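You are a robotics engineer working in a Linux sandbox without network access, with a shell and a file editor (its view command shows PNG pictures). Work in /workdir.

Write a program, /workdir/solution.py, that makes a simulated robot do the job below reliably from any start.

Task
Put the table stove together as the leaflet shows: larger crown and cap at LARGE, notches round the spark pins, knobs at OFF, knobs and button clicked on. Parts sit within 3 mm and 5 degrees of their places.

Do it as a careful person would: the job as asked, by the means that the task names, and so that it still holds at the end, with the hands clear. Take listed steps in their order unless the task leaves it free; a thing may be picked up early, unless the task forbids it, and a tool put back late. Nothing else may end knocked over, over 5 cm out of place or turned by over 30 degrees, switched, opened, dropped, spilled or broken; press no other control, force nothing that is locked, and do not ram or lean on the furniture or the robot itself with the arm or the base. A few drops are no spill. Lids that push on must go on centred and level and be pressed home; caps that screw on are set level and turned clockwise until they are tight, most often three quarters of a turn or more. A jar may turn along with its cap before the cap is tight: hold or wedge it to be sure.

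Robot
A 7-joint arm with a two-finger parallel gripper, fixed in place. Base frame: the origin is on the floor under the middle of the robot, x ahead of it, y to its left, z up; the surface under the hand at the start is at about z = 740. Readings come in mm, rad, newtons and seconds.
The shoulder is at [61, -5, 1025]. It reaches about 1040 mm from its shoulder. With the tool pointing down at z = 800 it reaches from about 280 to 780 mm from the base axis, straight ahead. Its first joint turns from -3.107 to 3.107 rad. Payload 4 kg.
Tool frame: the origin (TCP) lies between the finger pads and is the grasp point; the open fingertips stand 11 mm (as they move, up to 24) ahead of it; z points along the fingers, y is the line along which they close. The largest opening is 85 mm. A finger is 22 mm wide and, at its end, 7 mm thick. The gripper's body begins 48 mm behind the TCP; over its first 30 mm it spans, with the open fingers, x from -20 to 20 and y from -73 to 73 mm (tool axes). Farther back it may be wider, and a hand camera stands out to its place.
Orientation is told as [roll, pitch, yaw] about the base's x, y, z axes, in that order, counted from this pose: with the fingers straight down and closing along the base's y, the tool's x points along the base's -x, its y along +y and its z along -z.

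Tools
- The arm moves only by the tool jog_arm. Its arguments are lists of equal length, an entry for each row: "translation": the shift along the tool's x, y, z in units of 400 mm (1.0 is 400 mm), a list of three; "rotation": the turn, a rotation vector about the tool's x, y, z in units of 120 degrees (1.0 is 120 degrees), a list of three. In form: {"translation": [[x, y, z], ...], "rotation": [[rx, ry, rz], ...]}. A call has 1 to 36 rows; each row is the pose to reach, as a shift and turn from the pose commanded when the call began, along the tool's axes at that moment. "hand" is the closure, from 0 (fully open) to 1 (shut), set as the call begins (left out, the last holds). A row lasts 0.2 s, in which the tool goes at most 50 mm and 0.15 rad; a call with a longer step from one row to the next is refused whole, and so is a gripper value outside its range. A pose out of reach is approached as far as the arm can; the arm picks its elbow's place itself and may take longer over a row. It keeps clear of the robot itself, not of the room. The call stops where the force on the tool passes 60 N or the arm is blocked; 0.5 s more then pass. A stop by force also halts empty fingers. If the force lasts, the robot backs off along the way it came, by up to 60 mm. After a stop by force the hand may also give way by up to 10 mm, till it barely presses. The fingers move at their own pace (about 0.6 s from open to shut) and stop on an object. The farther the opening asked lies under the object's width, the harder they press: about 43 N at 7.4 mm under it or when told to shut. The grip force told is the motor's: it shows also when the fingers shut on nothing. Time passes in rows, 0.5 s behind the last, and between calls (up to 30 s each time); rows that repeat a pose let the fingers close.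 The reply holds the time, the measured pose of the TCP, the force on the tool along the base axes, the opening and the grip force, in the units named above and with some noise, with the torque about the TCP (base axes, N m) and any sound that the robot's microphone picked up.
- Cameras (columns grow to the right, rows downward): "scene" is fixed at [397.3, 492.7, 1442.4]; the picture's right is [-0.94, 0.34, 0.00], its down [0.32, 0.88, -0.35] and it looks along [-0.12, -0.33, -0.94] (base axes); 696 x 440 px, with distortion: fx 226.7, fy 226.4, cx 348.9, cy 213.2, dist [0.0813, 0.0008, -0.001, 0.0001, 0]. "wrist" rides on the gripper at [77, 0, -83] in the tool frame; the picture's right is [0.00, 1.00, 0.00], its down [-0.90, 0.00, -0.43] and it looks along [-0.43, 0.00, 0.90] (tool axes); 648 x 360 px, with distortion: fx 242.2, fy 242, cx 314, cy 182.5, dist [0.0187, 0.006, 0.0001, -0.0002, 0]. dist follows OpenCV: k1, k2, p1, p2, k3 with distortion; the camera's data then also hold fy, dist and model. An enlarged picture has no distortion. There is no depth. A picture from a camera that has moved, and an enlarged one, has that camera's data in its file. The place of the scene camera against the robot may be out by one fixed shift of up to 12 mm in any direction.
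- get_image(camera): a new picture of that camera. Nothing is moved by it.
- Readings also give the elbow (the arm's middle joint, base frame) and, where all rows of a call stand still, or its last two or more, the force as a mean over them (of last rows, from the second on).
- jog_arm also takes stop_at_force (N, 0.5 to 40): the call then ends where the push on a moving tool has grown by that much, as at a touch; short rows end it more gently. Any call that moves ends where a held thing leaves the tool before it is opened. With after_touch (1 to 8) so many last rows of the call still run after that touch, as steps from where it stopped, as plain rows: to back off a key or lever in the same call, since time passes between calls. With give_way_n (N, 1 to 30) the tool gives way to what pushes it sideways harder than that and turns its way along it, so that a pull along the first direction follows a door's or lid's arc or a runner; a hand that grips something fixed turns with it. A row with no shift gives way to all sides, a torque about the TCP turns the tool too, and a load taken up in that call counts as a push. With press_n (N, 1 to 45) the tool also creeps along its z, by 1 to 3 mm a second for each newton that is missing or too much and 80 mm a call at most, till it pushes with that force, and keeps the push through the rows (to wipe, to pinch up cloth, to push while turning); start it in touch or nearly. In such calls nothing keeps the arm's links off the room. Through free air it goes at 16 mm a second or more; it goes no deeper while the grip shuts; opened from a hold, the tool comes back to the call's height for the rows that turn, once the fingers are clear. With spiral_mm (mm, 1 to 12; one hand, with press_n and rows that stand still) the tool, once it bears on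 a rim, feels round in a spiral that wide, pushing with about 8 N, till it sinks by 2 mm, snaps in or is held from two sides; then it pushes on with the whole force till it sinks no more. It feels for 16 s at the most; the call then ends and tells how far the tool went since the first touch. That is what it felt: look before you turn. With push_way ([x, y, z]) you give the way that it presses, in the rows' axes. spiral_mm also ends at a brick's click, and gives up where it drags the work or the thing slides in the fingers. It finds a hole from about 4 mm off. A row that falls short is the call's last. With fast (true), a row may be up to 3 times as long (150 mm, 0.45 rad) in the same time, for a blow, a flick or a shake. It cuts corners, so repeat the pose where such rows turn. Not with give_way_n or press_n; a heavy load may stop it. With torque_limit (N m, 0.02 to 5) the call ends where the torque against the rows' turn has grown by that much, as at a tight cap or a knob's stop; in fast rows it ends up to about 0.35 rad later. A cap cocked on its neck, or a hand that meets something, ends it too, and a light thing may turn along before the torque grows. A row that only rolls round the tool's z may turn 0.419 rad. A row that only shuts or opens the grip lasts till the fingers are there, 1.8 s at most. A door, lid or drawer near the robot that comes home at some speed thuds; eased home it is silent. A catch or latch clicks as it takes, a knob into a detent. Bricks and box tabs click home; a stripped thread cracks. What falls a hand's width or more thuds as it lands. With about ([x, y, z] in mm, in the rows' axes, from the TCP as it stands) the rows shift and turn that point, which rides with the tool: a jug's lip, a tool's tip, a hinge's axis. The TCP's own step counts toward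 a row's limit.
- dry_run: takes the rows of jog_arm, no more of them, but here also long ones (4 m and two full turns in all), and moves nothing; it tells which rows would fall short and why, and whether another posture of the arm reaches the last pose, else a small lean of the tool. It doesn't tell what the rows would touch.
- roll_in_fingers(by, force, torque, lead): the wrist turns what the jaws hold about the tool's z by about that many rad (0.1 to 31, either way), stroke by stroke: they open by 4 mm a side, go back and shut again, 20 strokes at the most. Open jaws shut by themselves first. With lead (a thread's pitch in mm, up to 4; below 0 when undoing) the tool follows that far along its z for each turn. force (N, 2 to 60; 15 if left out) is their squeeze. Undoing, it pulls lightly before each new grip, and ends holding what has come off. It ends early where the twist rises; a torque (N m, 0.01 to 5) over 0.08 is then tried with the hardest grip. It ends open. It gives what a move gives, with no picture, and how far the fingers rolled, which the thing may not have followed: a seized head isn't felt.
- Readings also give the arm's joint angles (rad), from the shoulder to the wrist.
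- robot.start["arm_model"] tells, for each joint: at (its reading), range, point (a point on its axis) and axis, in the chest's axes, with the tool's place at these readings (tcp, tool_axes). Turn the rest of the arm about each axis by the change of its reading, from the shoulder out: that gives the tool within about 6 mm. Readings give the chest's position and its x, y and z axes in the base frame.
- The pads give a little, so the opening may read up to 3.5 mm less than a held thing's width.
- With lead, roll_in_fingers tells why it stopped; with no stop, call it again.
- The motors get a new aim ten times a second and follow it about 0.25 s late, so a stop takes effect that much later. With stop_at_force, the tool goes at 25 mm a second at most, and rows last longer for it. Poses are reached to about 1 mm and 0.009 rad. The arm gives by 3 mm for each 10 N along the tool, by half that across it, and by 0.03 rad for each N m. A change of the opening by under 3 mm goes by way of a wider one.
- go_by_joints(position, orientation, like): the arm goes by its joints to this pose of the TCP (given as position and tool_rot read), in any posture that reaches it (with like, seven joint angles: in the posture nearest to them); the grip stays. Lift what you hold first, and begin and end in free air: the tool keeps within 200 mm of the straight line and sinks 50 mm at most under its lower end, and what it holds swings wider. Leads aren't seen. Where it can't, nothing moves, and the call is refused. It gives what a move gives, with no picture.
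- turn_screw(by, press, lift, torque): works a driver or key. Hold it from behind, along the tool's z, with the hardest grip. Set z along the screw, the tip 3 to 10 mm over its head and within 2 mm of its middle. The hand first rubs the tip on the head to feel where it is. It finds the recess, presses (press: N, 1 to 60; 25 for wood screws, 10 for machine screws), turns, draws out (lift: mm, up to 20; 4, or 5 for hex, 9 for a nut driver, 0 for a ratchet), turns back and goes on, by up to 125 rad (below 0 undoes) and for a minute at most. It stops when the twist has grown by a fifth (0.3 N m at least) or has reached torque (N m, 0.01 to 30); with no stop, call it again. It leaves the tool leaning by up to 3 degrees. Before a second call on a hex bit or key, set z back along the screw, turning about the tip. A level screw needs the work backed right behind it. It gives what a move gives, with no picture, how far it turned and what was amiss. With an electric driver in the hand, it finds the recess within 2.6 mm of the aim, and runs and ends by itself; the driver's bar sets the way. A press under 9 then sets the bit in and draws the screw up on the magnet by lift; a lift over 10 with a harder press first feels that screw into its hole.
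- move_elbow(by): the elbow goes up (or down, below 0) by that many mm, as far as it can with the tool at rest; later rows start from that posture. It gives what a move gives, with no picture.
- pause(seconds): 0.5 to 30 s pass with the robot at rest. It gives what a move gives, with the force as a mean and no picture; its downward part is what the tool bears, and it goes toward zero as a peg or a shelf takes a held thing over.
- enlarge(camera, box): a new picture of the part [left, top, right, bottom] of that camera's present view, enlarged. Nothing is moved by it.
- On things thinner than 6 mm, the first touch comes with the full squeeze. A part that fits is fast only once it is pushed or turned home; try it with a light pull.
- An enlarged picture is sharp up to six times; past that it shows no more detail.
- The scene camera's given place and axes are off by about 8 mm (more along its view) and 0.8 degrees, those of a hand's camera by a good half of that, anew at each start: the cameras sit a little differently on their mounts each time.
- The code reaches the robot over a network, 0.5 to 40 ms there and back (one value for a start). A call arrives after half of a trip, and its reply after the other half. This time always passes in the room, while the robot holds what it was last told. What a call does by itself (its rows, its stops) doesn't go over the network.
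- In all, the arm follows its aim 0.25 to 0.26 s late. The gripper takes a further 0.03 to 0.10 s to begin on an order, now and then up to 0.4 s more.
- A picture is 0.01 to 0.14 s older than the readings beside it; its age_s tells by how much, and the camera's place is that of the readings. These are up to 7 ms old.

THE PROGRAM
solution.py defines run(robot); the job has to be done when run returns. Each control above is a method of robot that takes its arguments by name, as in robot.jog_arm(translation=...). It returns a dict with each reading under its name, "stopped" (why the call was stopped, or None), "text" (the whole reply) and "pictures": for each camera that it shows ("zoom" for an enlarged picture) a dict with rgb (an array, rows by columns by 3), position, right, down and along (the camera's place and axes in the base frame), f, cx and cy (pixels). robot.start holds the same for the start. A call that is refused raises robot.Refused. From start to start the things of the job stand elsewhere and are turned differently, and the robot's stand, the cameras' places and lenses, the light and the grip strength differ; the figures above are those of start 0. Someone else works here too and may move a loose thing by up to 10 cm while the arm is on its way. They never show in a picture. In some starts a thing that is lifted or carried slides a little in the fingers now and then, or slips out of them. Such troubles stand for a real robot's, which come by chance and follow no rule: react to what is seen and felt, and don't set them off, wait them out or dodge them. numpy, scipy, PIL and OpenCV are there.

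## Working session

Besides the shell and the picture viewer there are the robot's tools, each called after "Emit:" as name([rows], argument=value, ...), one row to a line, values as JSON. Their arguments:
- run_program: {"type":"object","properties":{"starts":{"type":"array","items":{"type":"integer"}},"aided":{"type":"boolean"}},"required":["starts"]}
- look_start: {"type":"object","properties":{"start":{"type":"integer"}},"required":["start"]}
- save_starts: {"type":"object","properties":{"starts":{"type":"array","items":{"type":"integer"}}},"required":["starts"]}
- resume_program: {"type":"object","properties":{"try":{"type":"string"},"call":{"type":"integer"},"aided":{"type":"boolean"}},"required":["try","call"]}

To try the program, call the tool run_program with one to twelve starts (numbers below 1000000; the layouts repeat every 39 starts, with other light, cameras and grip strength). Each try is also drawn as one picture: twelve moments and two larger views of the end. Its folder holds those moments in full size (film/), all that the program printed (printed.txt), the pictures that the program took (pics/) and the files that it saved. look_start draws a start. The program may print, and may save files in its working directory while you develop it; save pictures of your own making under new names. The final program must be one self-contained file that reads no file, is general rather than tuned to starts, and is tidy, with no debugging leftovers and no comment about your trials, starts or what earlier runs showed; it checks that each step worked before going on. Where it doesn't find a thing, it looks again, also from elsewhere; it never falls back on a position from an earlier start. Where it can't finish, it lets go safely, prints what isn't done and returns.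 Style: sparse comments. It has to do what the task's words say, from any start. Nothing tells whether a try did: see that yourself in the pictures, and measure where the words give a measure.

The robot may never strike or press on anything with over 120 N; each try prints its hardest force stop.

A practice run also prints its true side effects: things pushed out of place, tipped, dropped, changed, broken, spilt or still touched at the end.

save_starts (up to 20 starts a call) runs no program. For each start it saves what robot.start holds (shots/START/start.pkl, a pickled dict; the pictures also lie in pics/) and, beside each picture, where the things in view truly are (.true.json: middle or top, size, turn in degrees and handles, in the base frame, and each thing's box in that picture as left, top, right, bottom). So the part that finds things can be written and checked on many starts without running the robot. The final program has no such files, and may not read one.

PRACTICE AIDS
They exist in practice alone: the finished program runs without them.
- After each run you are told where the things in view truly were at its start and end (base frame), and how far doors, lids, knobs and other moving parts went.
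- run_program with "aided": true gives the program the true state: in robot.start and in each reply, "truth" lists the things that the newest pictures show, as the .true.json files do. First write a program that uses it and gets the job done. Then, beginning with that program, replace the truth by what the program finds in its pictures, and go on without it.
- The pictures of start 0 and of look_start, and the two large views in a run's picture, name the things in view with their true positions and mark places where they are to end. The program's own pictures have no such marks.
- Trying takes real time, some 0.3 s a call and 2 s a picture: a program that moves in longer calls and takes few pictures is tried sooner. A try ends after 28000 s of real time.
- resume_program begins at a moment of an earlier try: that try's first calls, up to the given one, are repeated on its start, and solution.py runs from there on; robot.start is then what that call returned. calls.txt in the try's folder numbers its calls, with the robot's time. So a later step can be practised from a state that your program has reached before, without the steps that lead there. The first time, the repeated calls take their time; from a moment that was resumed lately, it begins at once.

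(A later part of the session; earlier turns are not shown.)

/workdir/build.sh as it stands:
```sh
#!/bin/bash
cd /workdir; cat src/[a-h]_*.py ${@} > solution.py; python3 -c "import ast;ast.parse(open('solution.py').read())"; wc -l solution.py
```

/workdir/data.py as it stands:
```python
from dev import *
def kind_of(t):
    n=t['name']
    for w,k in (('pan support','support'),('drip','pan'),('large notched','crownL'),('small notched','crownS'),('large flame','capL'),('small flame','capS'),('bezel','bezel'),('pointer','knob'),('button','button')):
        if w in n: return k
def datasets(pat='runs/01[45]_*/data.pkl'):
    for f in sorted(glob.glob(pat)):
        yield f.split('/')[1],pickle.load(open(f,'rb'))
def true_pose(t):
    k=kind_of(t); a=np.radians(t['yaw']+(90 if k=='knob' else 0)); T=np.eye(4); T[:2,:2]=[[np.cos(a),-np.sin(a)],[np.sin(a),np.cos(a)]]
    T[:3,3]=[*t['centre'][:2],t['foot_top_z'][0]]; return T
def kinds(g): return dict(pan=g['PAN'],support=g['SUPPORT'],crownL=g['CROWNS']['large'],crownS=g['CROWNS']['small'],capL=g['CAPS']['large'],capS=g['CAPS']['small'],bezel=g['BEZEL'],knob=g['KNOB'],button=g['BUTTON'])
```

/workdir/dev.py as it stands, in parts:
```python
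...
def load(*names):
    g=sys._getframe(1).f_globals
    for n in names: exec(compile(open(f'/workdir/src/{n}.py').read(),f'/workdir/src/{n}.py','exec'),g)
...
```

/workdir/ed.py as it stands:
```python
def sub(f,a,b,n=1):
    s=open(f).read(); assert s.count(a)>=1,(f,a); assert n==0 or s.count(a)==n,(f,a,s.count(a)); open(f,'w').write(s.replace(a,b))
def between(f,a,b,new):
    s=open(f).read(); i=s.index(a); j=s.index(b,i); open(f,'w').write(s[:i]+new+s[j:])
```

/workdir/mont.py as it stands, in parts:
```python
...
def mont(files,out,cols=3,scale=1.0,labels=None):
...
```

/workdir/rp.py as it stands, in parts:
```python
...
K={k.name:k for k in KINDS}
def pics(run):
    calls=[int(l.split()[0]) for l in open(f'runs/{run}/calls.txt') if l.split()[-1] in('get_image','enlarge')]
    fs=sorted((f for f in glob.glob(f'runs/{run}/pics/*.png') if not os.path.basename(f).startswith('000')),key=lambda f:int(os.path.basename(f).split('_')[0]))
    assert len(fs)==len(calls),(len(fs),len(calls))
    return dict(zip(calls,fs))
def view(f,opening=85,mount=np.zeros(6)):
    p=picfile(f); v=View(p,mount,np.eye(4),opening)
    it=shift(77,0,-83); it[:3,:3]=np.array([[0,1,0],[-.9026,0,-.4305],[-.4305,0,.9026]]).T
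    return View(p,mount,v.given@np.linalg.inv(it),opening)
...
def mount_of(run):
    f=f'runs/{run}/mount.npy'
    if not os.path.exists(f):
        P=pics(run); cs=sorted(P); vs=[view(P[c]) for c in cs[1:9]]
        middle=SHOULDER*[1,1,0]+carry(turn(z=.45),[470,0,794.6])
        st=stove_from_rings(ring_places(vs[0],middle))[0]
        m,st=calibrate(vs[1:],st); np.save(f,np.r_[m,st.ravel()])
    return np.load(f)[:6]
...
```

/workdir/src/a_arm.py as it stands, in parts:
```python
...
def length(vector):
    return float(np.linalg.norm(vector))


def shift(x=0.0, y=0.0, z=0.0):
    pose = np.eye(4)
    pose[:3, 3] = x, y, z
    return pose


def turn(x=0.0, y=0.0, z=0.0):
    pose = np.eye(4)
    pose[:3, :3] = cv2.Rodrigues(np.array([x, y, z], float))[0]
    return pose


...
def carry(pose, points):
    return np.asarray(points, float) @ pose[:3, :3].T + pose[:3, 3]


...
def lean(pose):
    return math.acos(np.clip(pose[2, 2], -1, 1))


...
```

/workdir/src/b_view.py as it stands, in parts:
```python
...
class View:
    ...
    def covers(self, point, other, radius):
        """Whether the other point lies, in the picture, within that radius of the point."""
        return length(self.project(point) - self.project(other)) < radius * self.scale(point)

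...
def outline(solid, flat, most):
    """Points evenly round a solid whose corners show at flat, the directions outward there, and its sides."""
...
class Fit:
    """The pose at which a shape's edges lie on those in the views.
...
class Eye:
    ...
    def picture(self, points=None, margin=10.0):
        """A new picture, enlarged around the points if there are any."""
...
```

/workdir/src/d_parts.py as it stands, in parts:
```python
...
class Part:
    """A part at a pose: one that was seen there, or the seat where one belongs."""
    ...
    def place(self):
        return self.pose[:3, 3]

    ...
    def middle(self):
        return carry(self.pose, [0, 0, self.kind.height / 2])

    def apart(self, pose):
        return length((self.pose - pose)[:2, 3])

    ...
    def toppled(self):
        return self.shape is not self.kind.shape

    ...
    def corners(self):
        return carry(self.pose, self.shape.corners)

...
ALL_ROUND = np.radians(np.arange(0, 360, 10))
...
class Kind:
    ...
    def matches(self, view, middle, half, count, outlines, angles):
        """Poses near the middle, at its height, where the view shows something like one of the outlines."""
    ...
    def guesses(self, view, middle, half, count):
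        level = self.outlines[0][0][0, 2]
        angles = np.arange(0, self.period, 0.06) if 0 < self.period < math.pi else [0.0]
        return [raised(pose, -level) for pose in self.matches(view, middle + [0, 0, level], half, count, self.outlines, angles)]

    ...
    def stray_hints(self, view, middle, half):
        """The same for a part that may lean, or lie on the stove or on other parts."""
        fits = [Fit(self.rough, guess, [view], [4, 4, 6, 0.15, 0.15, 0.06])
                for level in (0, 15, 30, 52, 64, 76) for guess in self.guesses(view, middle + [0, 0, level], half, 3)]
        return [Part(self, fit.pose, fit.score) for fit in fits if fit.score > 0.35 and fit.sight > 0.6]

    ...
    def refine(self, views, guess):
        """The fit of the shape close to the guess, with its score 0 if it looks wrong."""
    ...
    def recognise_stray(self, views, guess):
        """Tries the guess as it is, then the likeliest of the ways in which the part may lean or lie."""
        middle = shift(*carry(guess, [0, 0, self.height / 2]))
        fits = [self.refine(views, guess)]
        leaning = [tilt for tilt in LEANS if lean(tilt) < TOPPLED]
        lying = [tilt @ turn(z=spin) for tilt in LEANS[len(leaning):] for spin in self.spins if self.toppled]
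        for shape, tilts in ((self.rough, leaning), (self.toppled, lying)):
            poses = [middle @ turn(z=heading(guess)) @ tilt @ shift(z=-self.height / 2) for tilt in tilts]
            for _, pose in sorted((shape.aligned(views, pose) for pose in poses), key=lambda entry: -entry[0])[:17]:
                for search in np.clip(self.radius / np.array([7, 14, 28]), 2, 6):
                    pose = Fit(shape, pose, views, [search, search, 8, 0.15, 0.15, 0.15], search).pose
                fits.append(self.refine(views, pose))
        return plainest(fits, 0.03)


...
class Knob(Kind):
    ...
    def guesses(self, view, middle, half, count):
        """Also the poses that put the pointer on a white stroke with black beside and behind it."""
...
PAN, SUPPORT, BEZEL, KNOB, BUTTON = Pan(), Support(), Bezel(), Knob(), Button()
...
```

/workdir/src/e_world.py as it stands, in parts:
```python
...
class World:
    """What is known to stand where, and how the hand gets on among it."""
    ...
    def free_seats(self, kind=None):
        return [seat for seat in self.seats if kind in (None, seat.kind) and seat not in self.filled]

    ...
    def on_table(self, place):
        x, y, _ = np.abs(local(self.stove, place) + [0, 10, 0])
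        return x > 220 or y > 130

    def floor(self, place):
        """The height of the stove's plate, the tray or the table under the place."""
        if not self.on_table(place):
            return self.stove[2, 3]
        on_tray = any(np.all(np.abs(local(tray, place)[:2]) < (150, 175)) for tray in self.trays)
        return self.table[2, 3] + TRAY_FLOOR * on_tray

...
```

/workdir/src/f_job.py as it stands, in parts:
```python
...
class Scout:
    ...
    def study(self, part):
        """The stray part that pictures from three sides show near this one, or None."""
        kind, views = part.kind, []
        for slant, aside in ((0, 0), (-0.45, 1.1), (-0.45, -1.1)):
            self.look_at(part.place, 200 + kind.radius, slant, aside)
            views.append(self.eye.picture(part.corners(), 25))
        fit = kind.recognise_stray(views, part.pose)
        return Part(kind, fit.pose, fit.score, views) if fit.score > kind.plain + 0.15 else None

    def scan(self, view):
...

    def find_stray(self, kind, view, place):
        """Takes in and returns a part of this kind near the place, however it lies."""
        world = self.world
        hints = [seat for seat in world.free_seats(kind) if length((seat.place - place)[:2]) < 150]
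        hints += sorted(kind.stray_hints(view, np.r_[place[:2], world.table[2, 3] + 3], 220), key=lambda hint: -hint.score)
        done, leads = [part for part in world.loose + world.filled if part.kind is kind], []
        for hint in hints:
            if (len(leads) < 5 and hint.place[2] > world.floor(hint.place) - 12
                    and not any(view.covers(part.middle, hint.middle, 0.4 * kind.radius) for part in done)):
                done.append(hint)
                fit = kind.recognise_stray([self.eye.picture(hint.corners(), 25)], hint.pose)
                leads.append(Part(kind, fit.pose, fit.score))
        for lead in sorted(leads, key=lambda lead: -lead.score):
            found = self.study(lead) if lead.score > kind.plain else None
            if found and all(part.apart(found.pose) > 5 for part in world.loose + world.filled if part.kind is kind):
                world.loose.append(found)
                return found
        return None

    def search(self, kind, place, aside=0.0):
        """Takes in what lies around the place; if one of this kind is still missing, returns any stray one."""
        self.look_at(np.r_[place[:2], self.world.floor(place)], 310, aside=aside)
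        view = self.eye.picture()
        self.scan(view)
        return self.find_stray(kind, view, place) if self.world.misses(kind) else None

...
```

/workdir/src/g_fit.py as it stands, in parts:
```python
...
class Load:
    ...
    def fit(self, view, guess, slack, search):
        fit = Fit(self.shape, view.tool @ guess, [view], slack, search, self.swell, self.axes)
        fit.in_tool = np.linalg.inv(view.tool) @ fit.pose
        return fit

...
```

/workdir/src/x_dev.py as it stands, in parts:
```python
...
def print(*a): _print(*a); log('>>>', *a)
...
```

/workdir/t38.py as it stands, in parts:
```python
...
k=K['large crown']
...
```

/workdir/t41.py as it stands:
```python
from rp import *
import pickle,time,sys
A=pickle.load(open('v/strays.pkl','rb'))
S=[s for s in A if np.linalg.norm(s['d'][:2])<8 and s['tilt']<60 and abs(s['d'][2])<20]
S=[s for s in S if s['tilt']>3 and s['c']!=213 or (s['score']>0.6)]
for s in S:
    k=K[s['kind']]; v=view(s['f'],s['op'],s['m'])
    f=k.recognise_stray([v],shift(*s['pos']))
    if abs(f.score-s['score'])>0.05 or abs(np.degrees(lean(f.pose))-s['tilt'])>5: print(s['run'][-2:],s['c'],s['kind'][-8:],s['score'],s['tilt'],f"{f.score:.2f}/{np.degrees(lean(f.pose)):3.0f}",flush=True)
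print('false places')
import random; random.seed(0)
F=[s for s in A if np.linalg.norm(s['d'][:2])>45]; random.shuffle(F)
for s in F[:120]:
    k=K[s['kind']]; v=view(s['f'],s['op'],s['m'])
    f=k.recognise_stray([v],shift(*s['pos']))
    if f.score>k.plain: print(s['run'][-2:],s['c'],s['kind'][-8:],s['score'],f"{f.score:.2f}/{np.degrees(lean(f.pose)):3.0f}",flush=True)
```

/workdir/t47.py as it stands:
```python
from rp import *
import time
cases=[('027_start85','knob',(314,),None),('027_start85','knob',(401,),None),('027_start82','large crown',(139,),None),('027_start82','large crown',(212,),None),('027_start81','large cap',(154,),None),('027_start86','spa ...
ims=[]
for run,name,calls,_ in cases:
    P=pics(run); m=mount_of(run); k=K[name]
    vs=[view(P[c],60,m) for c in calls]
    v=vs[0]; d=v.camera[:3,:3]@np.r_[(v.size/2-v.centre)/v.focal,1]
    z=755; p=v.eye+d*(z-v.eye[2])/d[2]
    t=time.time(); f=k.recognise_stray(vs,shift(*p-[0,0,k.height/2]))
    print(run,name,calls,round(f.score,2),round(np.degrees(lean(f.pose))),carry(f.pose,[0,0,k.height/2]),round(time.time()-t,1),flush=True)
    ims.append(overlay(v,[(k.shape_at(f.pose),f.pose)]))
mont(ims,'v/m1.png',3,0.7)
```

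```bash
cd /workdir && cat > t52.py <<'EOF'
from rp import *
# wide views of the topple runs, with the true place of the toppled part
cases=[]
for run in ('030_start124','030_start125'):
    P=pics(run); print(run,[c for c in sorted(P) if 'wrist' in P[c] and 90<c])
EOF
python3 t52.py; grep -n "stray3\|TOPPLE" runs/030_start124/log.txt | grep -v "d=\[ *-\?[0-9]\{2,\}" | cut -c1-200 | head -30;  grep -n "stray3\|TOPPLE" runs/030_start125/log.txt | cut -c1-200 | head -50
```

```text
030_start124 [101, 112, 133, 143, 154, 165, 233, 253, 289, 307, 318, 330, 349, 360, 387, 423, 441, 453, 464, 469, 480, 491, 498, 516, 527, 537, 548, 558, 561, 574, 601, 630, 809, 823, 850, 870, 891, 895, 966, 1087, 1105, 1115, 1125]
030_start125 [134, 173, 237, 296, 385, 519, 582, 616, 641, 675, 678, 713, 754, 796]
134:>>> TOPPLE large crown gap (-245, -55) to [-233.  -59.  -17.] tilt 81 call 110
188:175 stray3 large crown score 0.62 sight 1.00 swell 0.0 [ 0.1  0.5 -0.9  0.2 -0.   0.9] [415.  256.6 776.7] lean 80.8 TRUE d=[ 0.4 -0.6  0.3] yaw 163 tilt 81
216:196 stray3 large crown score 0.94 sight 1.00 swell -0.2 [ 0.  -0.1  0.  -0.3 -0.  -0. ] [580.1 334.4 743.9] lean 0.2 TRUE d=[ 1.  -0.6 -0.1] yaw 0 tilt 0
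283:244 stray3 small crown score 0.44 sight 1.00 swell 0.0 [ 0.  -0.   0.  -0.  -0.  -0.8] [ 492.8 -268.   764.7] lean 178.8 TRUE d=[  6.   44.9 -12.3] yaw -15 tilt 144
288:251 stray3 small crown score 0.38 sight 1.00 swell 0.0 [ 0.1 -0.   0.1 -0.2 -0.3  0.6] [500.2 -75.8 812.1] lean 173.3 TRUE d=[   5.  -220.6  -10.8] yaw 53 tilt 0
290:>>> TOPPLE small crown tray (333, 14) to [348.   7. -28.] tilt 144 call 251
306:272 stray3 small crown score 0.36 sight 1.00 swell 0.0 [-0.  -0.1  0.1 -0.3  0.1  0. ] [500.1 -75.5 812.6] lean 173.2 TRUE d=[   4.9 -220.3  -10.4] yaw -4 tilt 0
311:279 stray3 small crown score 0.46 sight 1.00 swell 0.0 [-0.1 -0.1  0.  -0.1  0.3 -0.5] [ 492.2 -267.5  764.6] lean 176.5 TRUE d=[  5.6  45.1 -12.4] yaw 95 tilt 144
317:287 stray3 small crown score 0.34 sight 1.00 swell 0.0 [ 0.1  0.   0.   0.  -0.3 -0. ] [501.5 145.1 837.4] lean 166.1 TRUE d=[ 5.1  0.1 14.7] yaw -54 tilt 0
331:305 stray3 small crown score 0.42 sight 1.00 swell 0.0 [ 0.1 -0.1  0.  -0.   0.1 -0.2] [ 493.  -267.9  764.4] lean 179.3 TRUE d=[  6.1  45.  -12.6] yaw -146 tilt 144
340:316 stray3 small crown score 0.43 sight 1.00 swell 0.0 [-0.  -0.   0.  -0.   0.1 -0.2] [ 492.  -268.1  763.6] lean 176.6 TRUE d=[  5.6  44.9 -13.4] yaw 75 tilt 144
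360:340 stray3 small crown score 0.23 sight 1.00 swell 0.0 [ 0.1  0.1 -0.   0.  -0.3  0.3] [479.9 337.3 771.9] lean 138.4 TRUE d=[ -8.6 188.5 -48.6] yaw -105 tilt 0
374:358 stray3 small crown score 0.22 sight 1.00 swell 0.0 [-0.1 -0.3  0.  -0.8  0.3 -0.3] [504.9 334.7 768.3] lean 145.6 TRUE d=[  6.3 186.6 -52.9] yaw 45 tilt 0
385:371 stray3 small crown score 0.26 sight 1.00 swell -0.6 [-0.1 -0.1 -1.2  0.5  0.5 -0. ] [494.3 144.1 841.1] lean 1.7 TRUE d=[ 0.3 -0.6 38.1] yaw -0 tilt 0
390:378 stray3 small crown score 0.32 sight 1.00 swell 0.0 [ 0.1 -0.2 -0.  -0.  -0.  -0.4] [492.2 298.2 774.5] lean 81.5 TRUE d=[ -1.8 143.3 -37. ] yaw 179 tilt 0
395:385 stray3 small crown score 0.38 sight 1.00 swell 0.0 [ 0.  -0.1  0.1 -0.1 -0.  -0.2] [499.8 -75.1 811.8] lean 173.6 TRUE d=[   4.7 -220.1  -11.2] yaw -180 tilt 0
407:399 stray3 small crown score 0.35 sight 1.00 swell 0.0 [-0.  -0.   0.1 -0.1  0.1  0.3] [499.9 -76.1 812.4] lean 173.6 TRUE d=[   4.8 -220.7  -10.5] yaw -120 tilt 0
422:420 stray3 small crown score 0.40 sight 1.00 swell 0.0 [-0.  -0.   0.  -0.   0.   0.2] [ 491.9 -266.6  763.2] lean 174.6 TRUE d=[  5.5  45.7 -13.8] yaw 90 tilt 144
432:432 stray3 small crown score 0.39 sight 1.00 swell 0.0 [-0.   0.   0.   0.  -0.  -0.4] [494.1 -74.3 811.1] lean 162.3 TRUE d=[   3.1 -219.9  -11.4] yaw 117 tilt 0
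437:439 stray3 small crown score 0.47 sight 1.00 swell 0.0 [-0.1 -0.2 -0.2 -1.   0.2 -0.5] [ 492.8 -267.4  764.6] lean 176.2 TRUE d=[  6.1  45.  -12.3] yaw 101 tilt 144
447:451 stray3 small crown score 0.45 sight 1.00 swell 0.0 [-0.  -0.  -0.  -0.   0.1 -0.4] [ 492.6 -267.7  764.7] lean 177.3 TRUE d=[  6.   45.1 -12.3] yaw 98 tilt 144
479:489 stray3 small crown score 0.23 sight 1.00 swell 0.0 [ 0.5 -1.3  0.1 -2.4 -0.9  0.3] [503.2 350.5 769.3] lean 118.6 TRUE d=[  6.9 197.  -48.5] yaw -88 tilt 0
495:507 stray3 small crown score 0.36 sight 1.00 swell 0.0 [ 0.1  0.1 -0.1  0.2 -0.2  0.4] [500.  -75.4 812.6] lean 173.2 TRUE d=[   4.8 -220.3  -10.3] yaw 120 tilt 0
500:514 stray3 small crown score 0.47 sight 1.00 swell 0.0 [ 0.1 -0.2 -0.1 -0.7 -0.2 -0.3] [ 492.5 -267.   764.8] lean 175.7 TRUE d=[  5.9  45.3 -12.2] yaw 101 tilt 144
509:525 stray3 small crown score 0.38 sight 1.00 swell 0.0 [ 0.  -0.  -0.1  0.   0.   0.5] [499.8 -76.3 812.6] lean 173.7 TRUE d=[   4.7 -220.9  -10.3] yaw -8 tilt 0
526:546 stray3 small crown score 0.43 sight 1.00 swell 0.0 [-0.2 -0.   0.  -0.   0.6  0.5] [ 491.9 -267.8  763.9] lean 175.9 TRUE d=[  5.6  45.1 -13.1] yaw 73 tilt 144
547:572 stray3 small crown score 0.24 sight 1.00 swell 0.0 [-0.1 -0.1  0.1  0.   0.1  0.1] [500.3 331.9 770.8] lean 162.1 TRUE d=[  3.8 185.1 -51.7] yaw 156 tilt 0
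557:584 stray3 small crown score 0.26 sight 1.00 swell -0.6 [ 0.5  1.  -1.7  2.7 -1.  -0. ] [493.9 143.6 840.4] lean 3.0 TRUE d=[ 0.2 -1.  37.3] yaw -0 tilt 0
578:611 stray3 small crown score 0.39 sight 1.00 swell 0.0 [-0.   0.  -0.  -0.  -0.  -0.5] [500.3 -75.9 812.7] lean 173.2 TRUE d=[   5.1 -220.6  -10.2] yaw -113 tilt 0
610:>>> TOPPLE large cap gap (253, 43) to [262.  32. -36.] tilt 171 call 631
180:>>> TOPPLE small crown tray (299, 32) to [257.  16. -41.] tilt 0 call 136
240:>>> TOPPLE large cap gap (247, 81) to [276.  94. -38.] tilt 165 call 174
245:181 stray3 large cap score 0.66 sight 1.00 swell -0.1 [-0.   0.3  0.5  0.3 -0.7  0.6] [ 475.3 -247.4  762.7] lean 165.4 TRUE d=[ 0.1 -0.1  0.3] yaw 0 tilt 165
273:203 stray3 large cap score 0.92 sight 1.00 swell -0.0 [ 0.   0.  -0.   0.  -0.   0.1] [319.6 460.  743.4] lean 0.7 TRUE d=[ 0.7  0.  -1. ] yaw -0 tilt 0
329:>>> TOPPLE small cap tray (-495, -82) to [-511. -102.  -45.] tilt 180 call 238
334:245 stray3 small cap score 0.86 sight 1.00 swell 0.1 [-0.   0.   1.  -0.7 -0.4 -0.5] [293.8 543.8 755.5] lean 179.2 TRUE d=[ 0.8  0.7 -0.1] yaw 0 tilt 180
361:266 stray3 small cap score 0.98 sight 1.00 swell -0.1 [-0.   0.  -0.  -0.   0.  -0.4] [302.3 501.5 743.3] lean 0.7 TRUE d=[ 0.4  0.5 -1.1] yaw 0 tilt 0
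561:395 stray3 knob score 0.77 sight 1.00 swell -0.6 [-0.4 -1.1 -1.9  0.1  0.2 -0.3] [415.5 339.3 765.5] lean 136.0 TRUE d=[ 1.1 -0.2  0.5] yaw -0 tilt 137
563:>>> TOPPLE knob tray (-299, 23) to [-317.   19.  -39.] tilt 137 call 395
568:402 stray3 knob score 0.76 sight 1.00 swell -0.6 [ 0.3  0.1  0.  -0.   0.2 -0.2] [415.8 339.4 765.4] lean 136.0 TRUE d=[ 1.4 -0.1  0.4] yaw -0 tilt 137
602:428 stray3 knob score 0.76 sight 1.00 swell -0.6 [ 0.2 -0.5  0.6  1.1  1.3  0.6] [416.6 339.5 765.5] lean 136.1 TRUE d=[0.3 0.1 0.5] yaw 0 tilt 137
636:454 stray3 knob score 0.77 sight 1.00 swell -0.6 [ 0.6 -0.5 -0.   1.   0.8  1. ] [416.7 339.3 765.6] lean 136.2 TRUE d=[ 0.5 -0.1  0.6] yaw -0 tilt 137
670:480 stray3 knob score 0.77 sight 1.00 swell -0.5 [ 0.2 -0.2  1.   0.7  1.1  1.8] [416.9 340.  765.2] lean 136.0 TRUE d=[0.7 0.6 0.2] yaw -0 tilt 137
704:506 stray3 knob score 0.78 sight 1.00 swell -0.5 [ 0.8 -0.7  0.8  0.7 -0.1 -0.5] [416.7 340.4 765.1] lean 136.1 TRUE d=[ 0.4 -0.1  0.1] yaw -0 tilt 137
730:531 stray3 knob score 0.34 sight 1.00 swell -0.0 [ 0.2 -0.1 -0.1 -0.5 -1.5  0.7] [287.4 146.9 805.9] lean 139.3 TRUE d=[ -55.3 -125.8   40.4] yaw -141 tilt 88
735:538 stray3 knob score 0.31 sight 1.00 swell 0.1 [-0.   0.  -0.   0.   0.  -0.1] [170.4 198.9 740.9] lean 94.9 TRUE d=[-153.1  -69.1  -16.2] yaw -144 tilt 88
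740:545 stray3 knob score 0.37 sight 1.00 swell -0.2 [ 0.5 -1.1  0.  -0.6  0.1  4.1] [344.  278.4 774.4] lean 90.5 TRUE d=[ 4.7 -1.6 18.3] yaw 111 tilt 88
745:552 stray3 knob score 0.32 sight 1.00 swell -0.1 [-0.1  1.   0.2  4.7 -0.1  1. ] [345.  277.6 767.4] lean 96.7 TRUE d=[ 4.7 -2.  10. ] yaw -73 tilt 88
750:559 stray3 knob score 0.27 sight 1.00 swell -0.1 [-0.1 -0.1 -0.1 -0.3  0.6 -0.2] [483.9  55.8 795.7] lean 99.0 TRUE d=[ 148.2 -199.8   37.7] yaw 62 tilt 88
796:593 stray3 knob score 0.32 sight 1.00 swell -0.0 [ 0.3  0.3 -0.1  1.1 -1.3 -0.5] [281.8 -77.5 808. ] lean 158.0 TRUE d=[  -2.3 -221.9  -16.6] yaw 135 tilt 0
800:599 stray3 knob score 0.24 sight 1.00 swell -0.7 [-0.   0.2  0.1 -0.  -0.  -0.3] [ 256.1 -119.1  810. ] lean 63.1 TRUE d=[ -35.1 -261.     2.6] yaw -90 tilt 0
806:607 stray3 knob score 0.81 sight 1.00 swell -0.1 [-0.1  0.1 -0.4  0.2 -0.3  1.4] [280.3 142.  799.8] lean 0.2 TRUE d=[ 0.4 -0.  -0.7] yaw -0 tilt 0
811:614 stray3 knob score 0.36 sight 1.00 swell 0.3 [-0.3 -0.8 -0.4 -0.2  0.4 -0.6] [338.9 -69.4 807.9] lean 100.5 TRUE d=[  58.7 -223.7   -7.3] yaw 180 tilt 0
821:626 stray3 knob score 0.25 sight 1.00 swell 0.1 [ 0.1  0.4 -0.7  2.1 -0.3 -1.9] [ 503.8 -176.2  815.7] lean 90.1 TRUE d=[ 236.3 -318.4    2.7] yaw 90 tilt 0
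826:633 stray3 knob score 0.28 sight 1.00 swell -0.6 [-0.1 -0.  -0.   0.   0.   0.1] [ 504.  -180.   810.9] lean 91.8 TRUE d=[ 236.5 -322.3   -2.5] yaw 88 tilt 0
830:639 stray3 knob score 0.35 sight 1.00 swell 0.5 [ 0.6 -0.5  0.5 -1.6  1.5  0. ] [ 603.  -171.7  747.5] lean 90.1 TRUE d=[ 322.6 -326.2  -65.5] yaw -180 tilt 0
841:652 stray3 knob score 0.32 sight 1.00 swell -0.1 [ 0.  -0.1  0.  -0.1  0.  -0.1] [ 170.2 -322.4  735. ] lean 79.8 TRUE d=[ -97.5 -464.4  -75.8] yaw 91 tilt 0
846:659 stray3 knob score 0.19 sight 1.00 swell -0.1 [-1.   0.4 -0.2  0.9  3.6  1. ] [ 211.4 -332.1  799.9] lean 109.8 TRUE d=[ -80.3 -473.9  -17.3] yaw -48 tilt 0
851:666 stray3 knob score 0.35 sight 1.00 swell 0.2 [ 0.  -0.  -0.  -0.1 -0.  -0. ] [ 346.9 -267.9  741.9] lean 74.6 TRUE d=[  67.2 -397.9  -67.8] yaw -0 tilt 0
856:673 stray3 knob score 0.23 sight 1.00 swell -0.1 [-0.   0.1  0.1 -0.   0.  -0.1] [ 462.7 -171.7  843.2] lean 69.6 TRUE d=[ 182.5 -325.4   34.5] yaw -1 tilt 0
871:690 stray3 knob score 0.14 sight 1.00 swell 0.0 [ 0.   0.  -0.   0.1 -0.   0.1] [217.8 364.1 826.5] lean 106.1 TRUE d=[-130.2   96.2   67. ] yaw -164 tilt 88
876:697 stray3 knob score 0.13 sight 1.00 swell -0.0 [ 0.   0.  -0.  -0.  -0.  -0.3] [209.7 370.4 778.7] lean 71.1 TRUE d=[-138.1  102.4   26.8] yaw -126 tilt 88
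881:704 stray3 knob score 0.23 sight 1.00 swell -0.1 [ 0.  0.  0.  0.  0. -0.] [326.3 275.9 814.6] lean 88.2 TRUE d=[-9.8 20.4 59. ] yaw -59 tilt 88
886:711 stray3 knob score 0.28 sight 1.00 swell 0.1 [-0.3 -0.1  0.  -0.3  0.4 -0.2] [497.7 210.7 796.2] lean 97.4 TRUE d=[149.3 -56.9  38.6] yaw 55 tilt 88
896:723 stray3 knob score 0.47 sight 1.00 swell -0.2 [-0.8  1.4 -1.1  4.3  0.1 -4.1] [333.5 257.  756.7] lean 83.2 TRUE d=[0.8 1.  2.2] yaw 111 tilt 88
901:730 stray3 knob score 0.20 sight 1.00 swell 0.1 [ 0.1  0.3 -0.6 -0.7 -0.7 -2. ] [493.9 266.8 733.9] lean 59.3 TRUE d=[157.7 -11.9 -15.7] yaw 131 tilt 88
906:737 stray3 knob score 0.73 sight 1.00 swell -1.5 [ 0.   0.  -0.  -0.   0.   0.2] [332.9 256.5 755. ] lean 85.4 TRUE d=[ 0.4  0.5 -0. ] yaw 111 tilt 88
933:>>> TOPPLE knob tray (331, -5) to [336. -12. -39.] tilt 0 call 755
999:>>> TOPPLE spark button tray (337, 49) to [286.  66. -44.] tilt 180 call 797
1004:804 stray3 spark button score 0.86 sight 1.00 swell -0.3 [ -0.3  -0.1  -3.1 -10.1  -0.3   0.4] [ 446.3 -256.7  757.3] lean 179.9 TRUE d=[ 0.2  0.3 -0.5] yaw -0 tilt 180
1032:826 stray3 spark button score 0.87 sight 1.00 swell -0.1 [ 0.  -0.  -0.  -0.  -0.  -0.1] [443.8 450.4 752. ] lean 89.4 TRUE d=[ 0.1  0.2 -0.9] yaw -0 tilt 90
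1060:848 stray3 spark button score 0.99 sight 1.00 swell -0.3 [-0.   0.   0.   0.   0.  -0.1] [451.7 439.4 744. ] lean 0.1 TRUE d=[ 0.7  0.4 -0.2] yaw -0 tilt 0
```

```bash
cd /workdir && cat > t52.py <<'EOF'
from rp import *
W=[('030_start124','large crown',(101,112,133,143,154,165),None),('030_start124','small crown',(233,253,289,307),None),('030_start124','knob',(809,823,850,891,895),None),('030_start125','knob',(385,519,678,713),None)]
ims=[];lab=[]
for run,name,calls,_ in W:
    P=pics(run)
    for c in calls: ims.append(cv2.imread(P[c])); lab.append(f'{run[-3:]} {c} {name}')
mont(ims,'v/m1.png',4,0.6,lab)
EOF
python3 t52.py; sed -n 896,972p runs/030_start124/log.txt | grep "stray" | cut -c1-190 | tail -8
```

```text
893 stray1 knob score 0.42 sight 1.00 swell -0.0 [-0.1 -0.   0.  -0.  -0.  -0.3] [215.9 -94.6 769.1] lean 90.0 TRUE d=[-158.2 -228.3  -43.9] yaw 34 tilt 0
897 stray1 knob score 0.45 sight 1.00 swell -0.3 [ 0.8 -0.6 -0.4 -3.2 -2.7 -2.4] [446.4 282.6 793.6] lean 55.9 TRUE d=[-10.9  20.9  33.6] yaw 166 tilt 73
898 stray1 knob score 0.40 sight 1.00 swell 0.0 [-0.1  0.   0.1  0.3  0.4  0.2] [418.7 221.2 811.5] lean 131.1 TRUE d=[-38.4 -41.4  36.3] yaw 122 tilt 73
899 stray1 knob score 0.82 sight 1.00 swell -0.3 [ 0.   0.   0.   0.  -0.1  0. ] [459.2 259.7 762.2] lean 73.4 TRUE d=[ 0.6 -0.4 -1.2] yaw 134 tilt 73
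900 stray1 knob score 0.44 sight 1.00 swell -0.0 [ 0.   0.   0.   0.  -0.   0.1] [537.2 244.1 835. ] lean 131.0 TRUE d=[ 80.  -18.4  59.8] yaw 91 tilt 73
901 stray1 knob score 0.44 sight 1.00 swell -0.0 [ 0.1  0.   0.   0.   0.  -0.1] [247.  237.4 741.7] lean 71.6 TRUE d=[-131.9   93.4  -67.3] yaw -99 tilt 0
908 stray3 knob score 0.60 sight 1.00 swell -0.4 [ 0.1  1.3  0.2  0.6  0.1 -1.8] [458.  259.9 761.8] lean 73.3 TRUE d=[-0.4 -0.2 -1.6] yaw 131 tilt 73
>>> search knob stray
```

View /workdir/v/m1.png

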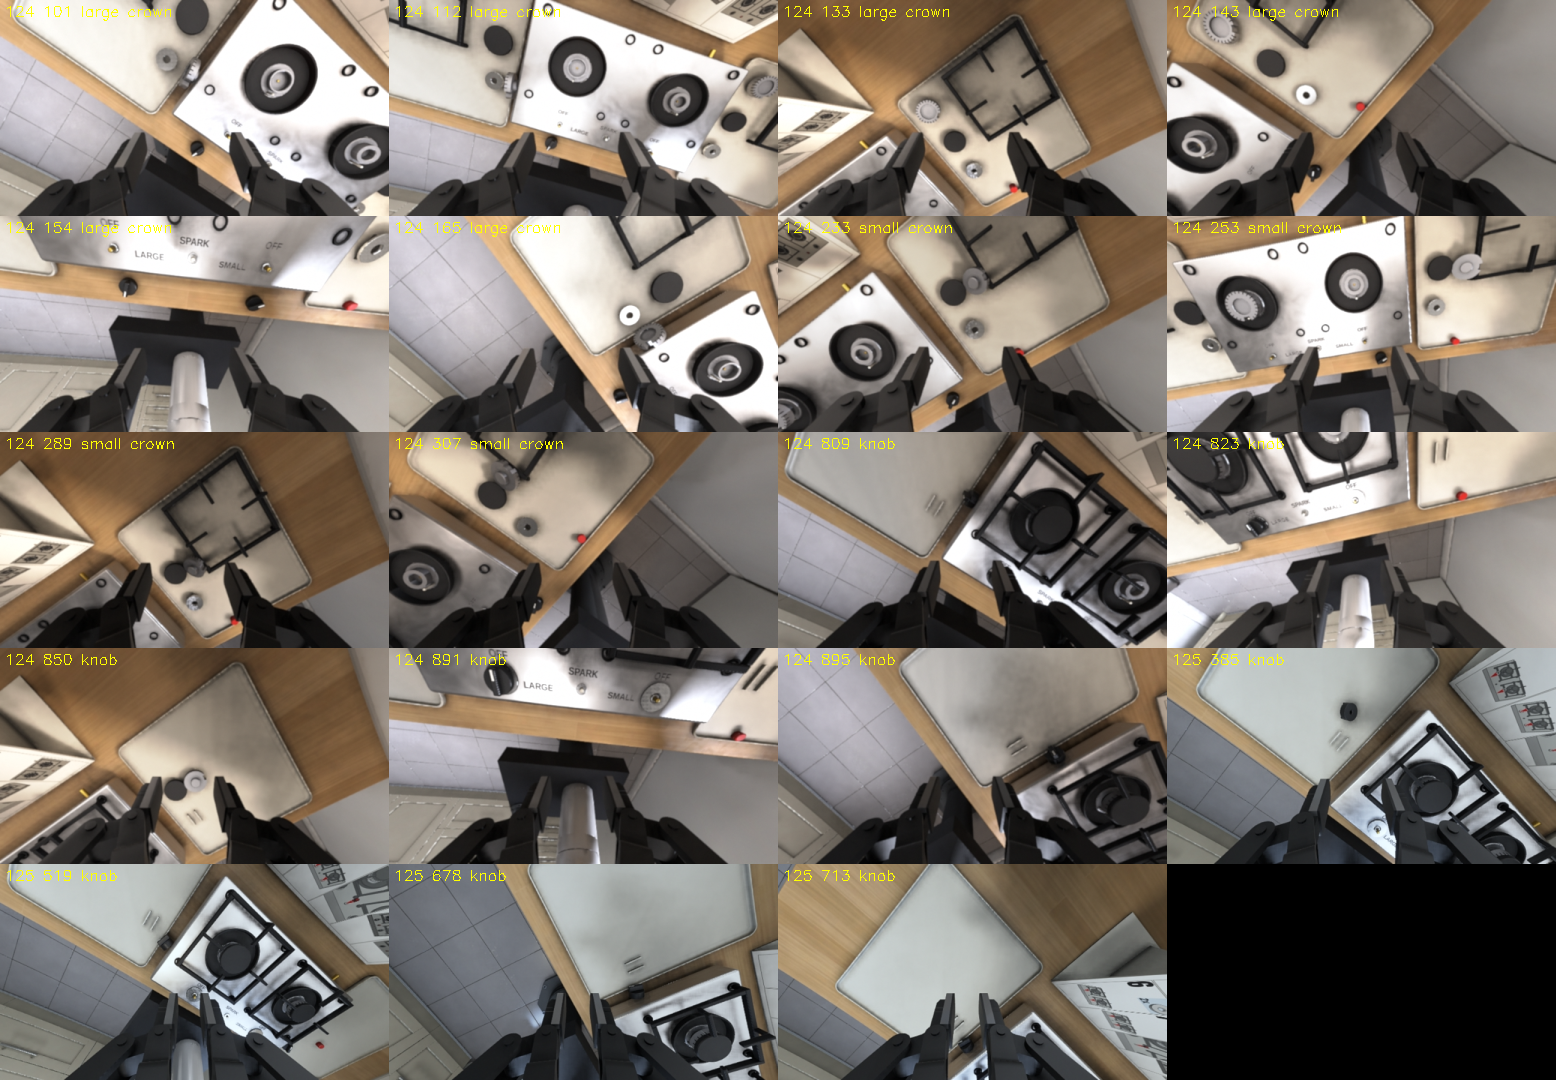

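```bash
cd /workdir && cat > e1.py <<'EOF'
from ed import *
f='src/d_parts.py'
between(f,"    def stray_hints(","    def refine(",'''    def stray_hints(self, view, middle, half):
        """The same for a part that may lean, or lie on the stove or on other parts."""
        fits = [Fit(self.rough, guess, [view], [4, 4, 6, 0.15, 0.15, 0.06])
                for level in (0, 15, 30, 52, 64, 76) for guess in self.guesses(view, middle + [0, 0, level], half, 3)]
        return [Part(self, fit.pose, fit.score) for fit in fits if fit.score > 0.35 and fit.sight > 0.6]

    def toppled_hints(self, view, middle, half):
        """The same for a part on its side or on its edge."""
        fits = []
        for angle in (1.57, 2.0, 2.4) if self.toppled else ():
            lying = turn(y=angle) @ shift(z=-self.height / 2)
            body = carry(lying, self.toppled.solids[0])
            points, outward, _ = outline(body, 2 * body[:, :2], 100)
            profile = points, np.c_[outward, 0 * outward[:, 0]], self.toppled.sign
            for level in (0, 52):
                for pose in self.matches(view, middle + [0, 0, level + self.radius], half, 4, [profile], ALL_ROUND):
                    fits.append(Fit(self.toppled, pose @ lying, [view], [3, 3, 3, 0.15, 0.15, 0.15], 3, axes=shift(z=self.height / 2)))
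        return [Part(self, fit.pose, fit.score) for fit in fits if fit.score > 0.35 and fit.sight > 0.6]

''')
EOF
python3 e1.py; cat > t52.py <<'EOF'
from rp import *
import time
W=[('030_start124','large crown',(101,112,165),(-233,-59,-17)),('030_start124','small crown',(233,253,289,307),(348,7,-28)),('030_start124','knob',(809,895),(-237,-15,-28)),('030_start125','knob',(385,),(-317,19,-39)),('030_start125','knob',(519,678,713),'333,257,755')]
for run,name,calls,tp in W:
    P=pics(run); m=mount_of(run); st=np.load(f'runs/{run}/mount.npy')[6:].reshape(4,4); k=K[name]
    true=np.array(eval(tp),float) if isinstance(tp,str) else carry(st,tp)
    w=World(st,-1); w.trays=[w.table@shift(-395,-10),w.table@shift(395,-10)]
    for c in calls:
        v=view(P[c],60 if run[-1]=='4' else 25,m)
        d=v.camera[:3,:3]@np.r_[(v.size/2-v.centre)/v.focal,1]; mid=v.eye+d*(743-v.eye[2])/d[2]
        mid=np.r_[(mid[:2]+true[:2])/2,743]
        for fn in (k.stray_hints,k.toppled_hints):
            t=time.time(); hs=sorted(fn(v,mid,220),key=lambda h:-h.score)
            hs=[h for h in hs if -12<h.corners()[:,2].min()-w.floor(h.middle)<(30 if w.on_table(h.middle) else 50)]
            done=[]
            for h in hs:
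                if not any(v.covers(p.middle,h.middle,0.4*k.radius) for p in done): done.append(h)
            print(run[-3:],name,c,fn.__name__[:5],round(time.time()-t,1),' '.join((f'[{h.score:.2f} dz{h.middle[2]-true[2]:.0f} l{math.degrees(lean(h.pose)):.0f}]' if v.covers(true,h.middle,0.8*k.radius) else f'{h.score:.2f}') for h in done),flush=True)
EOF
python3 t52.py
```

```text
124 large crown 101 stray 0.3 0.72 0.60
124 large crown 101 toppl 2.2 0.41 [0.41 dz-5 l113] 0.38 0.35
124 large crown 112 stray 0.3 0.76 0.67
124 large crown 112 toppl 2.2 0.40 0.38 0.36
124 large crown 165 stray 0.3 0.67 0.63 [0.54 dz-22 l10]
124 large crown 165 toppl 2.2 0.44 [0.42 dz-7 l137]
124 small crown 233 stray 0.3 0.75 0.64 0.48 0.39
124 small crown 233 toppl 2.2 [0.67 dz0 l152] 0.63 0.41 0.40 0.37
124 small crown 253 stray 0.4 0.72 0.64 0.39
124 small crown 253 toppl 2.2 0.84 0.48 0.47 0.42
124 small crown 289 stray 0.3 0.58 0.46 0.38
124 small crown 289 toppl 2.2 0.63 [0.44 dz-1 l145] 0.43
124 small crown 307 stray 0.3 0.63 0.62
124 small crown 307 toppl 2.2 [0.64 dz2 l142] 0.39
124 knob 809 stray 2.7 [0.55 dz-2 l2] [0.50 dz-14 l10] 0.38 0.38 0.36 0.36
124 knob 809 toppl 2.1 0.86 [0.62 dz-9 l111] 0.58 0.55 0.36
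124 knob 895 stray 2.7 0.55 0.43 0.40 0.40 0.40 0.38
124 knob 895 toppl 2.0 0.62 0.43 0.43 0.40 0.38 0.37 0.35
125 knob 385 stray 2.8 [0.81 dz16 l5] 0.41 0.36
125 knob 385 toppl 2.1 [0.76 dz2 l137] 0.65 0.62 0.44 0.42 0.39
125 knob 519 stray 2.8 0.60 [0.58 dz12 l5] [0.50 dz-1 l13] 0.42 0.40 0.39
125 knob 519 toppl 2.1 0.66 [0.64 dz3 l99] 0.64 0.51 0.40 0.39 0.38
125 knob 678 stray 2.8 [0.52 dz29 l17] 0.42 0.36
125 knob 678 toppl 2.2 0.63 [0.52 dz3 l106] 0.48 [0.45 dz4 l136] 0.38
125 knob 713 stray 2.8 [0.52 dz-2 l16] [0.50 dz29 l4] 0.43 0.40
125 knob 713 toppl 2.1 0.65 [0.60 dz5 l124] 0.55 0.36
```

```bash
cd /workdir && cat > e1.py <<'EOF'
from ed import *
f='src/d_parts.py'
between(f,"    def stray_hints(","    def refine(",'''    def stray_hints(self, view, middle, half):
        """The same for a part that may lean or stand on edge, or lie on the stove or on other parts."""
        fits = [Fit(self.rough, guess, [view], [4, 4, 6, 0.15, 0.15, 0.06])
                for level in (0, 15, 30, 52, 64, 76) for guess in self.guesses(view, middle + [0, 0, level], half, 3)]
        centre = shift(z=self.height / 2)
        for angle, level in itertools.product((1.57, 2.0, 2.4), (0, 52)) if self.toppled else ():
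            lying = turn(y=angle) @ np.linalg.inv(centre)
            body = carry(lying, self.toppled.solids[0])
            points, outward, _ = outline(body, 2 * body[:, :2], 100)
            profile = points, np.c_[outward, 0 * outward[:, 0]], self.toppled.sign
            fits += [Fit(self.toppled, pose @ lying, [view], [3, 3, 3, 0.15, 0.15, 0.15], 3, axes=centre)
                     for pose in self.matches(view, middle + [0, 0, level + self.radius], half, 4, [profile], ALL_ROUND)]
        return [Part(self, fit.pose, fit.score) for fit in fits if fit.score > 0.3 and fit.sight > 0.6]

''')
sub(f,"""                    pose = Fit(shape, pose, views, [search, search, 8, 0.15, 0.15, 0.15], search).pose
""","""                    plumb = np.linalg.inv(pose) @ shift(*carry(pose, [0, 0, self.height / 2]))
                    pose = Fit(shape, pose, views, [search, search, 8, 0.15, 0.15, 0.15], search, axes=plumb).pose
""")
f='src/f_job.py'
sub(f,"""        return Part(kind, fit.pose, fit.score, views) if fit.score > kind.plain + 0.15 else None
""","""        found = Part(kind, fit.pose, fit.score, views)
        return found if fit.score > (0.55 if found.toppled else kind.plain + 0.15) else None
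""")
between(f,"    def find_stray(","    def search(",'''    def find_stray(self, kind, view, place):
        """Takes in and returns a part of this kind near the place, however it lies."""
        world = self.world
        others = [part for part in world.loose + world.filled if part.kind is kind]
        known = others + [part for part in world.loose if part.kind is not SUPPORT]
        hints = [seat for seat in world.free_seats(kind) if length((seat.place - place)[:2]) < 150]
        for hint in sorted(kind.stray_hints(view, np.r_[place[:2], world.table[2, 3] + 3], 220), key=lambda hint: -hint.score):
            height = hint.corners()[:, 2].min() - world.floor(hint.middle)
            if (-12 < height < (30 if world.on_table(hint.middle) else 50)
                    and not any(view.covers(part.middle, hint.middle, 0.4 * kind.radius) for part in known)
                    and all(length(other.middle - hint.middle) > 15 for other in hints)):
                hints.append(hint)
        leads = [kind.recognise_stray([self.eye.picture(hint.corners(), 25)], hint.pose) for hint in hints[:8]]
        for lead in sorted(leads, key=lambda lead: -lead.score)[:4]:
            found = self.study(Part(kind, lead.pose)) if lead.score > kind.plain else None
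            if found and all(part.apart(found.pose) > 5 for part in others):
                world.loose.append(found)
                return found
        return None

''')
EOF
python3 e1.py; (python3 t47.py > v/t47.txt 2>&1 &) ; python3 t41.py; cat v/t47.txt
```

```text
12 337 k button 0.93 0.0 0.98/ 30
13 268 ob bezel 0.86 0.0 0.90/  6
13 437 knob 0.66 0.0 0.69/143
80 129 ll crown 0.0 44.0 0.47/136
80 137 ll crown 0.18 44.0 0.41/142
80 183 ll crown 0.21 44.0 0.91/ 44
84 118 ge crown 0.25 42.0 0.92/ 42
84 125 ge crown 0.22 42.0 0.94/ 42
84 152 ge crown 0.22 42.0 0.94/ 42
84 163 ge crown 0.25 42.0 0.40/128
84 197 ge crown 0.24 42.0 0.94/ 42
84 209 ge crown 0.23 42.0 0.95/ 42
84 245 ge crown 0.25 42.0 0.94/ 42
false places
82 111 ge crown 0.0 0.53/144
39 345 arge cap 0.36 0.41/ 49
39 364 arge cap 0.24 0.86/ 46
39 367 arge cap 0.19 0.50/116
53 422 arge cap 0.28 0.41/119
44 339 arge cap 0.22 0.55/116
53 533 arge cap 0.35 0.46/ 91
82 143 ge crown 0.0 0.58/175
82 192 ge crown 0.14 0.46/ 80
39 370 arge cap 0.48 0.48/  2
50 735 mall cap 0.47 0.71/109
39 613 arge cap 0.2 0.27/ 21
50 142 arge cap 0.0 0.37/ 39
53 437 arge cap 0.29 0.35/ 84
39 544 arge cap 0.3 0.41/ 36
53 306 arge cap 0.3 0.33/ 66
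86 319 knob 0.21 0.46/175
50 472 mall cap 0.24 0.34/105
80 131 ll crown 0.0 0.49/128
53 419 arge cap 0.23 0.40/ 85
82 183 ge crown 0.07 0.77/177
44 340 arge cap 0.0 0.44/115
44 422 arge cap 0.28 0.33/ 64
53 515 arge cap 0.26 0.31/ 38
84 192 ge crown 0.0 0.53/176
44 466 arge cap 0.33 0.34/  1
39 409 arge cap 0.37 0.37/ 21
86 131 arge cap 0.3 0.34/ 40
44 324 arge cap 0.21 0.32/ 48
50 615 mall cap 0.32 0.36/ 45
39 568 arge cap 0.3 0.38/129
44 334 arge cap 0.22 0.37/ 35
53 534 arge cap 0.29 0.46/ 88
46 249 knob 0.25 0.48/ 61
82 224 ge crown 0.0 0.78/178
50 540 mall cap 0.29 0.50/102
13 441 knob 0.31 0.51/121
53 432 arge cap 0.2 0.35/121
86 356 knob 0.22 0.59/ 77
85 415 knob 0.0 0.48/ 79
44 488 arge cap 0.0 0.44/ 72
53 347 arge cap 0.18 0.42/119
84 142 ge crown 0.0 0.56/ 60
85 350 knob 0.21 0.51/ 73
53 412 arge cap 0.0 0.29/110
44 500 arge cap 0.24 0.35/ 72
50 656 mall cap 0.27 0.33/ 43
12 453 knob 0.0 0.50/126
84 226 ge crown 0.2 0.69/105
82 153 ge crown 0.0 0.59/168
58 372 mall cap 0.2 0.46/ 54
82 117 ge crown 0.0 0.54/176
85 455 knob 0.24 0.60/ 70
85 468 knob 0.0 0.55/ 71
50 388 mall cap 0.16 0.44/ 59
12 184 mall cap 0.21 0.42/ 46
82 185 ge crown 0.0 0.52/176
85 482 knob 0.3 0.51/ 93
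50 528 mall cap 0.27 0.42/ 56
84 208 ge crown 0.0 0.61/ 72
39 316 arge cap 0.28 0.29/ 25
44 335 arge cap 0.19 0.49/ 56
85 403 knob 0.22 0.58/131
85 348 knob 0.26 0.49/110
44 444 arge cap 0.25 0.34/ 71
39 579 arge cap 0.2 0.53/ 59
50 366 mall cap 0.29 0.41/123
50 368 mall cap 0.17 0.44/124
86 132 arge cap 0.3 0.31/ 31
85 469 knob 0.22 0.48/ 71
85 484 knob 0.0 0.49/ 76
50 733 mall cap 0.27 0.35/ 65
50 514 mall cap 0.0 0.76/ 73
84 173 ge crown 0.11 0.59/ 64
39 363 arge cap 0.17 0.30/ 47
84 126 ge crown 0.19 0.52/ 81
50 442 mall cap 0.44 0.58/ 28
50 441 mall cap 0.4 0.50/ 28
58 391 mall cap 0.3 0.51/108
44 455 arge cap 0.31 0.41/127
85 424 knob 0.41 0.50/ 61
53 393 arge cap 0.31 0.34/ 76
85 343 knob 0.2 0.57/ 85
85 373 knob 0.2 0.55/120
80 149 ll crown 0.0 0.67/105
50 348 mall cap 0.0 0.71/ 74
53 460 arge cap 0.25 0.34/ 85
82 142 ge crown 0.0 0.50/143
82 116 ge crown 0.14 0.56/168
50 584 mall cap 0.39 0.58/ 45
50 526 mall cap 0.24 0.42/ 56
027_start85 knob (314,) 0.71 91 [305.36 112.4  750.03] 1.6
027_start85 knob (401,) 0.8 91 [308.96 110.36 752.46] 1.6
027_start82 large crown (139,) 0.82 180 [586.45 286.15 749.52] 1.3
027_start82 large crown (212,) 0.79 180 [586.37 285.95 749.54] 1.4
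027_start81 large cap (154,) 0.92 170 [476.39 246.98 755.7 ] 1.4
027_start86 spark button (456,) 0.86 180 [444.4  438.47 751.55] 1.1
029_start120 knob (261,) 0.6 83 [449.75 206.38 747.39] 1.6
```

```bash
cd /workdir && ./build.sh src/x_dev.py
```

```text
1890 solution.py
```

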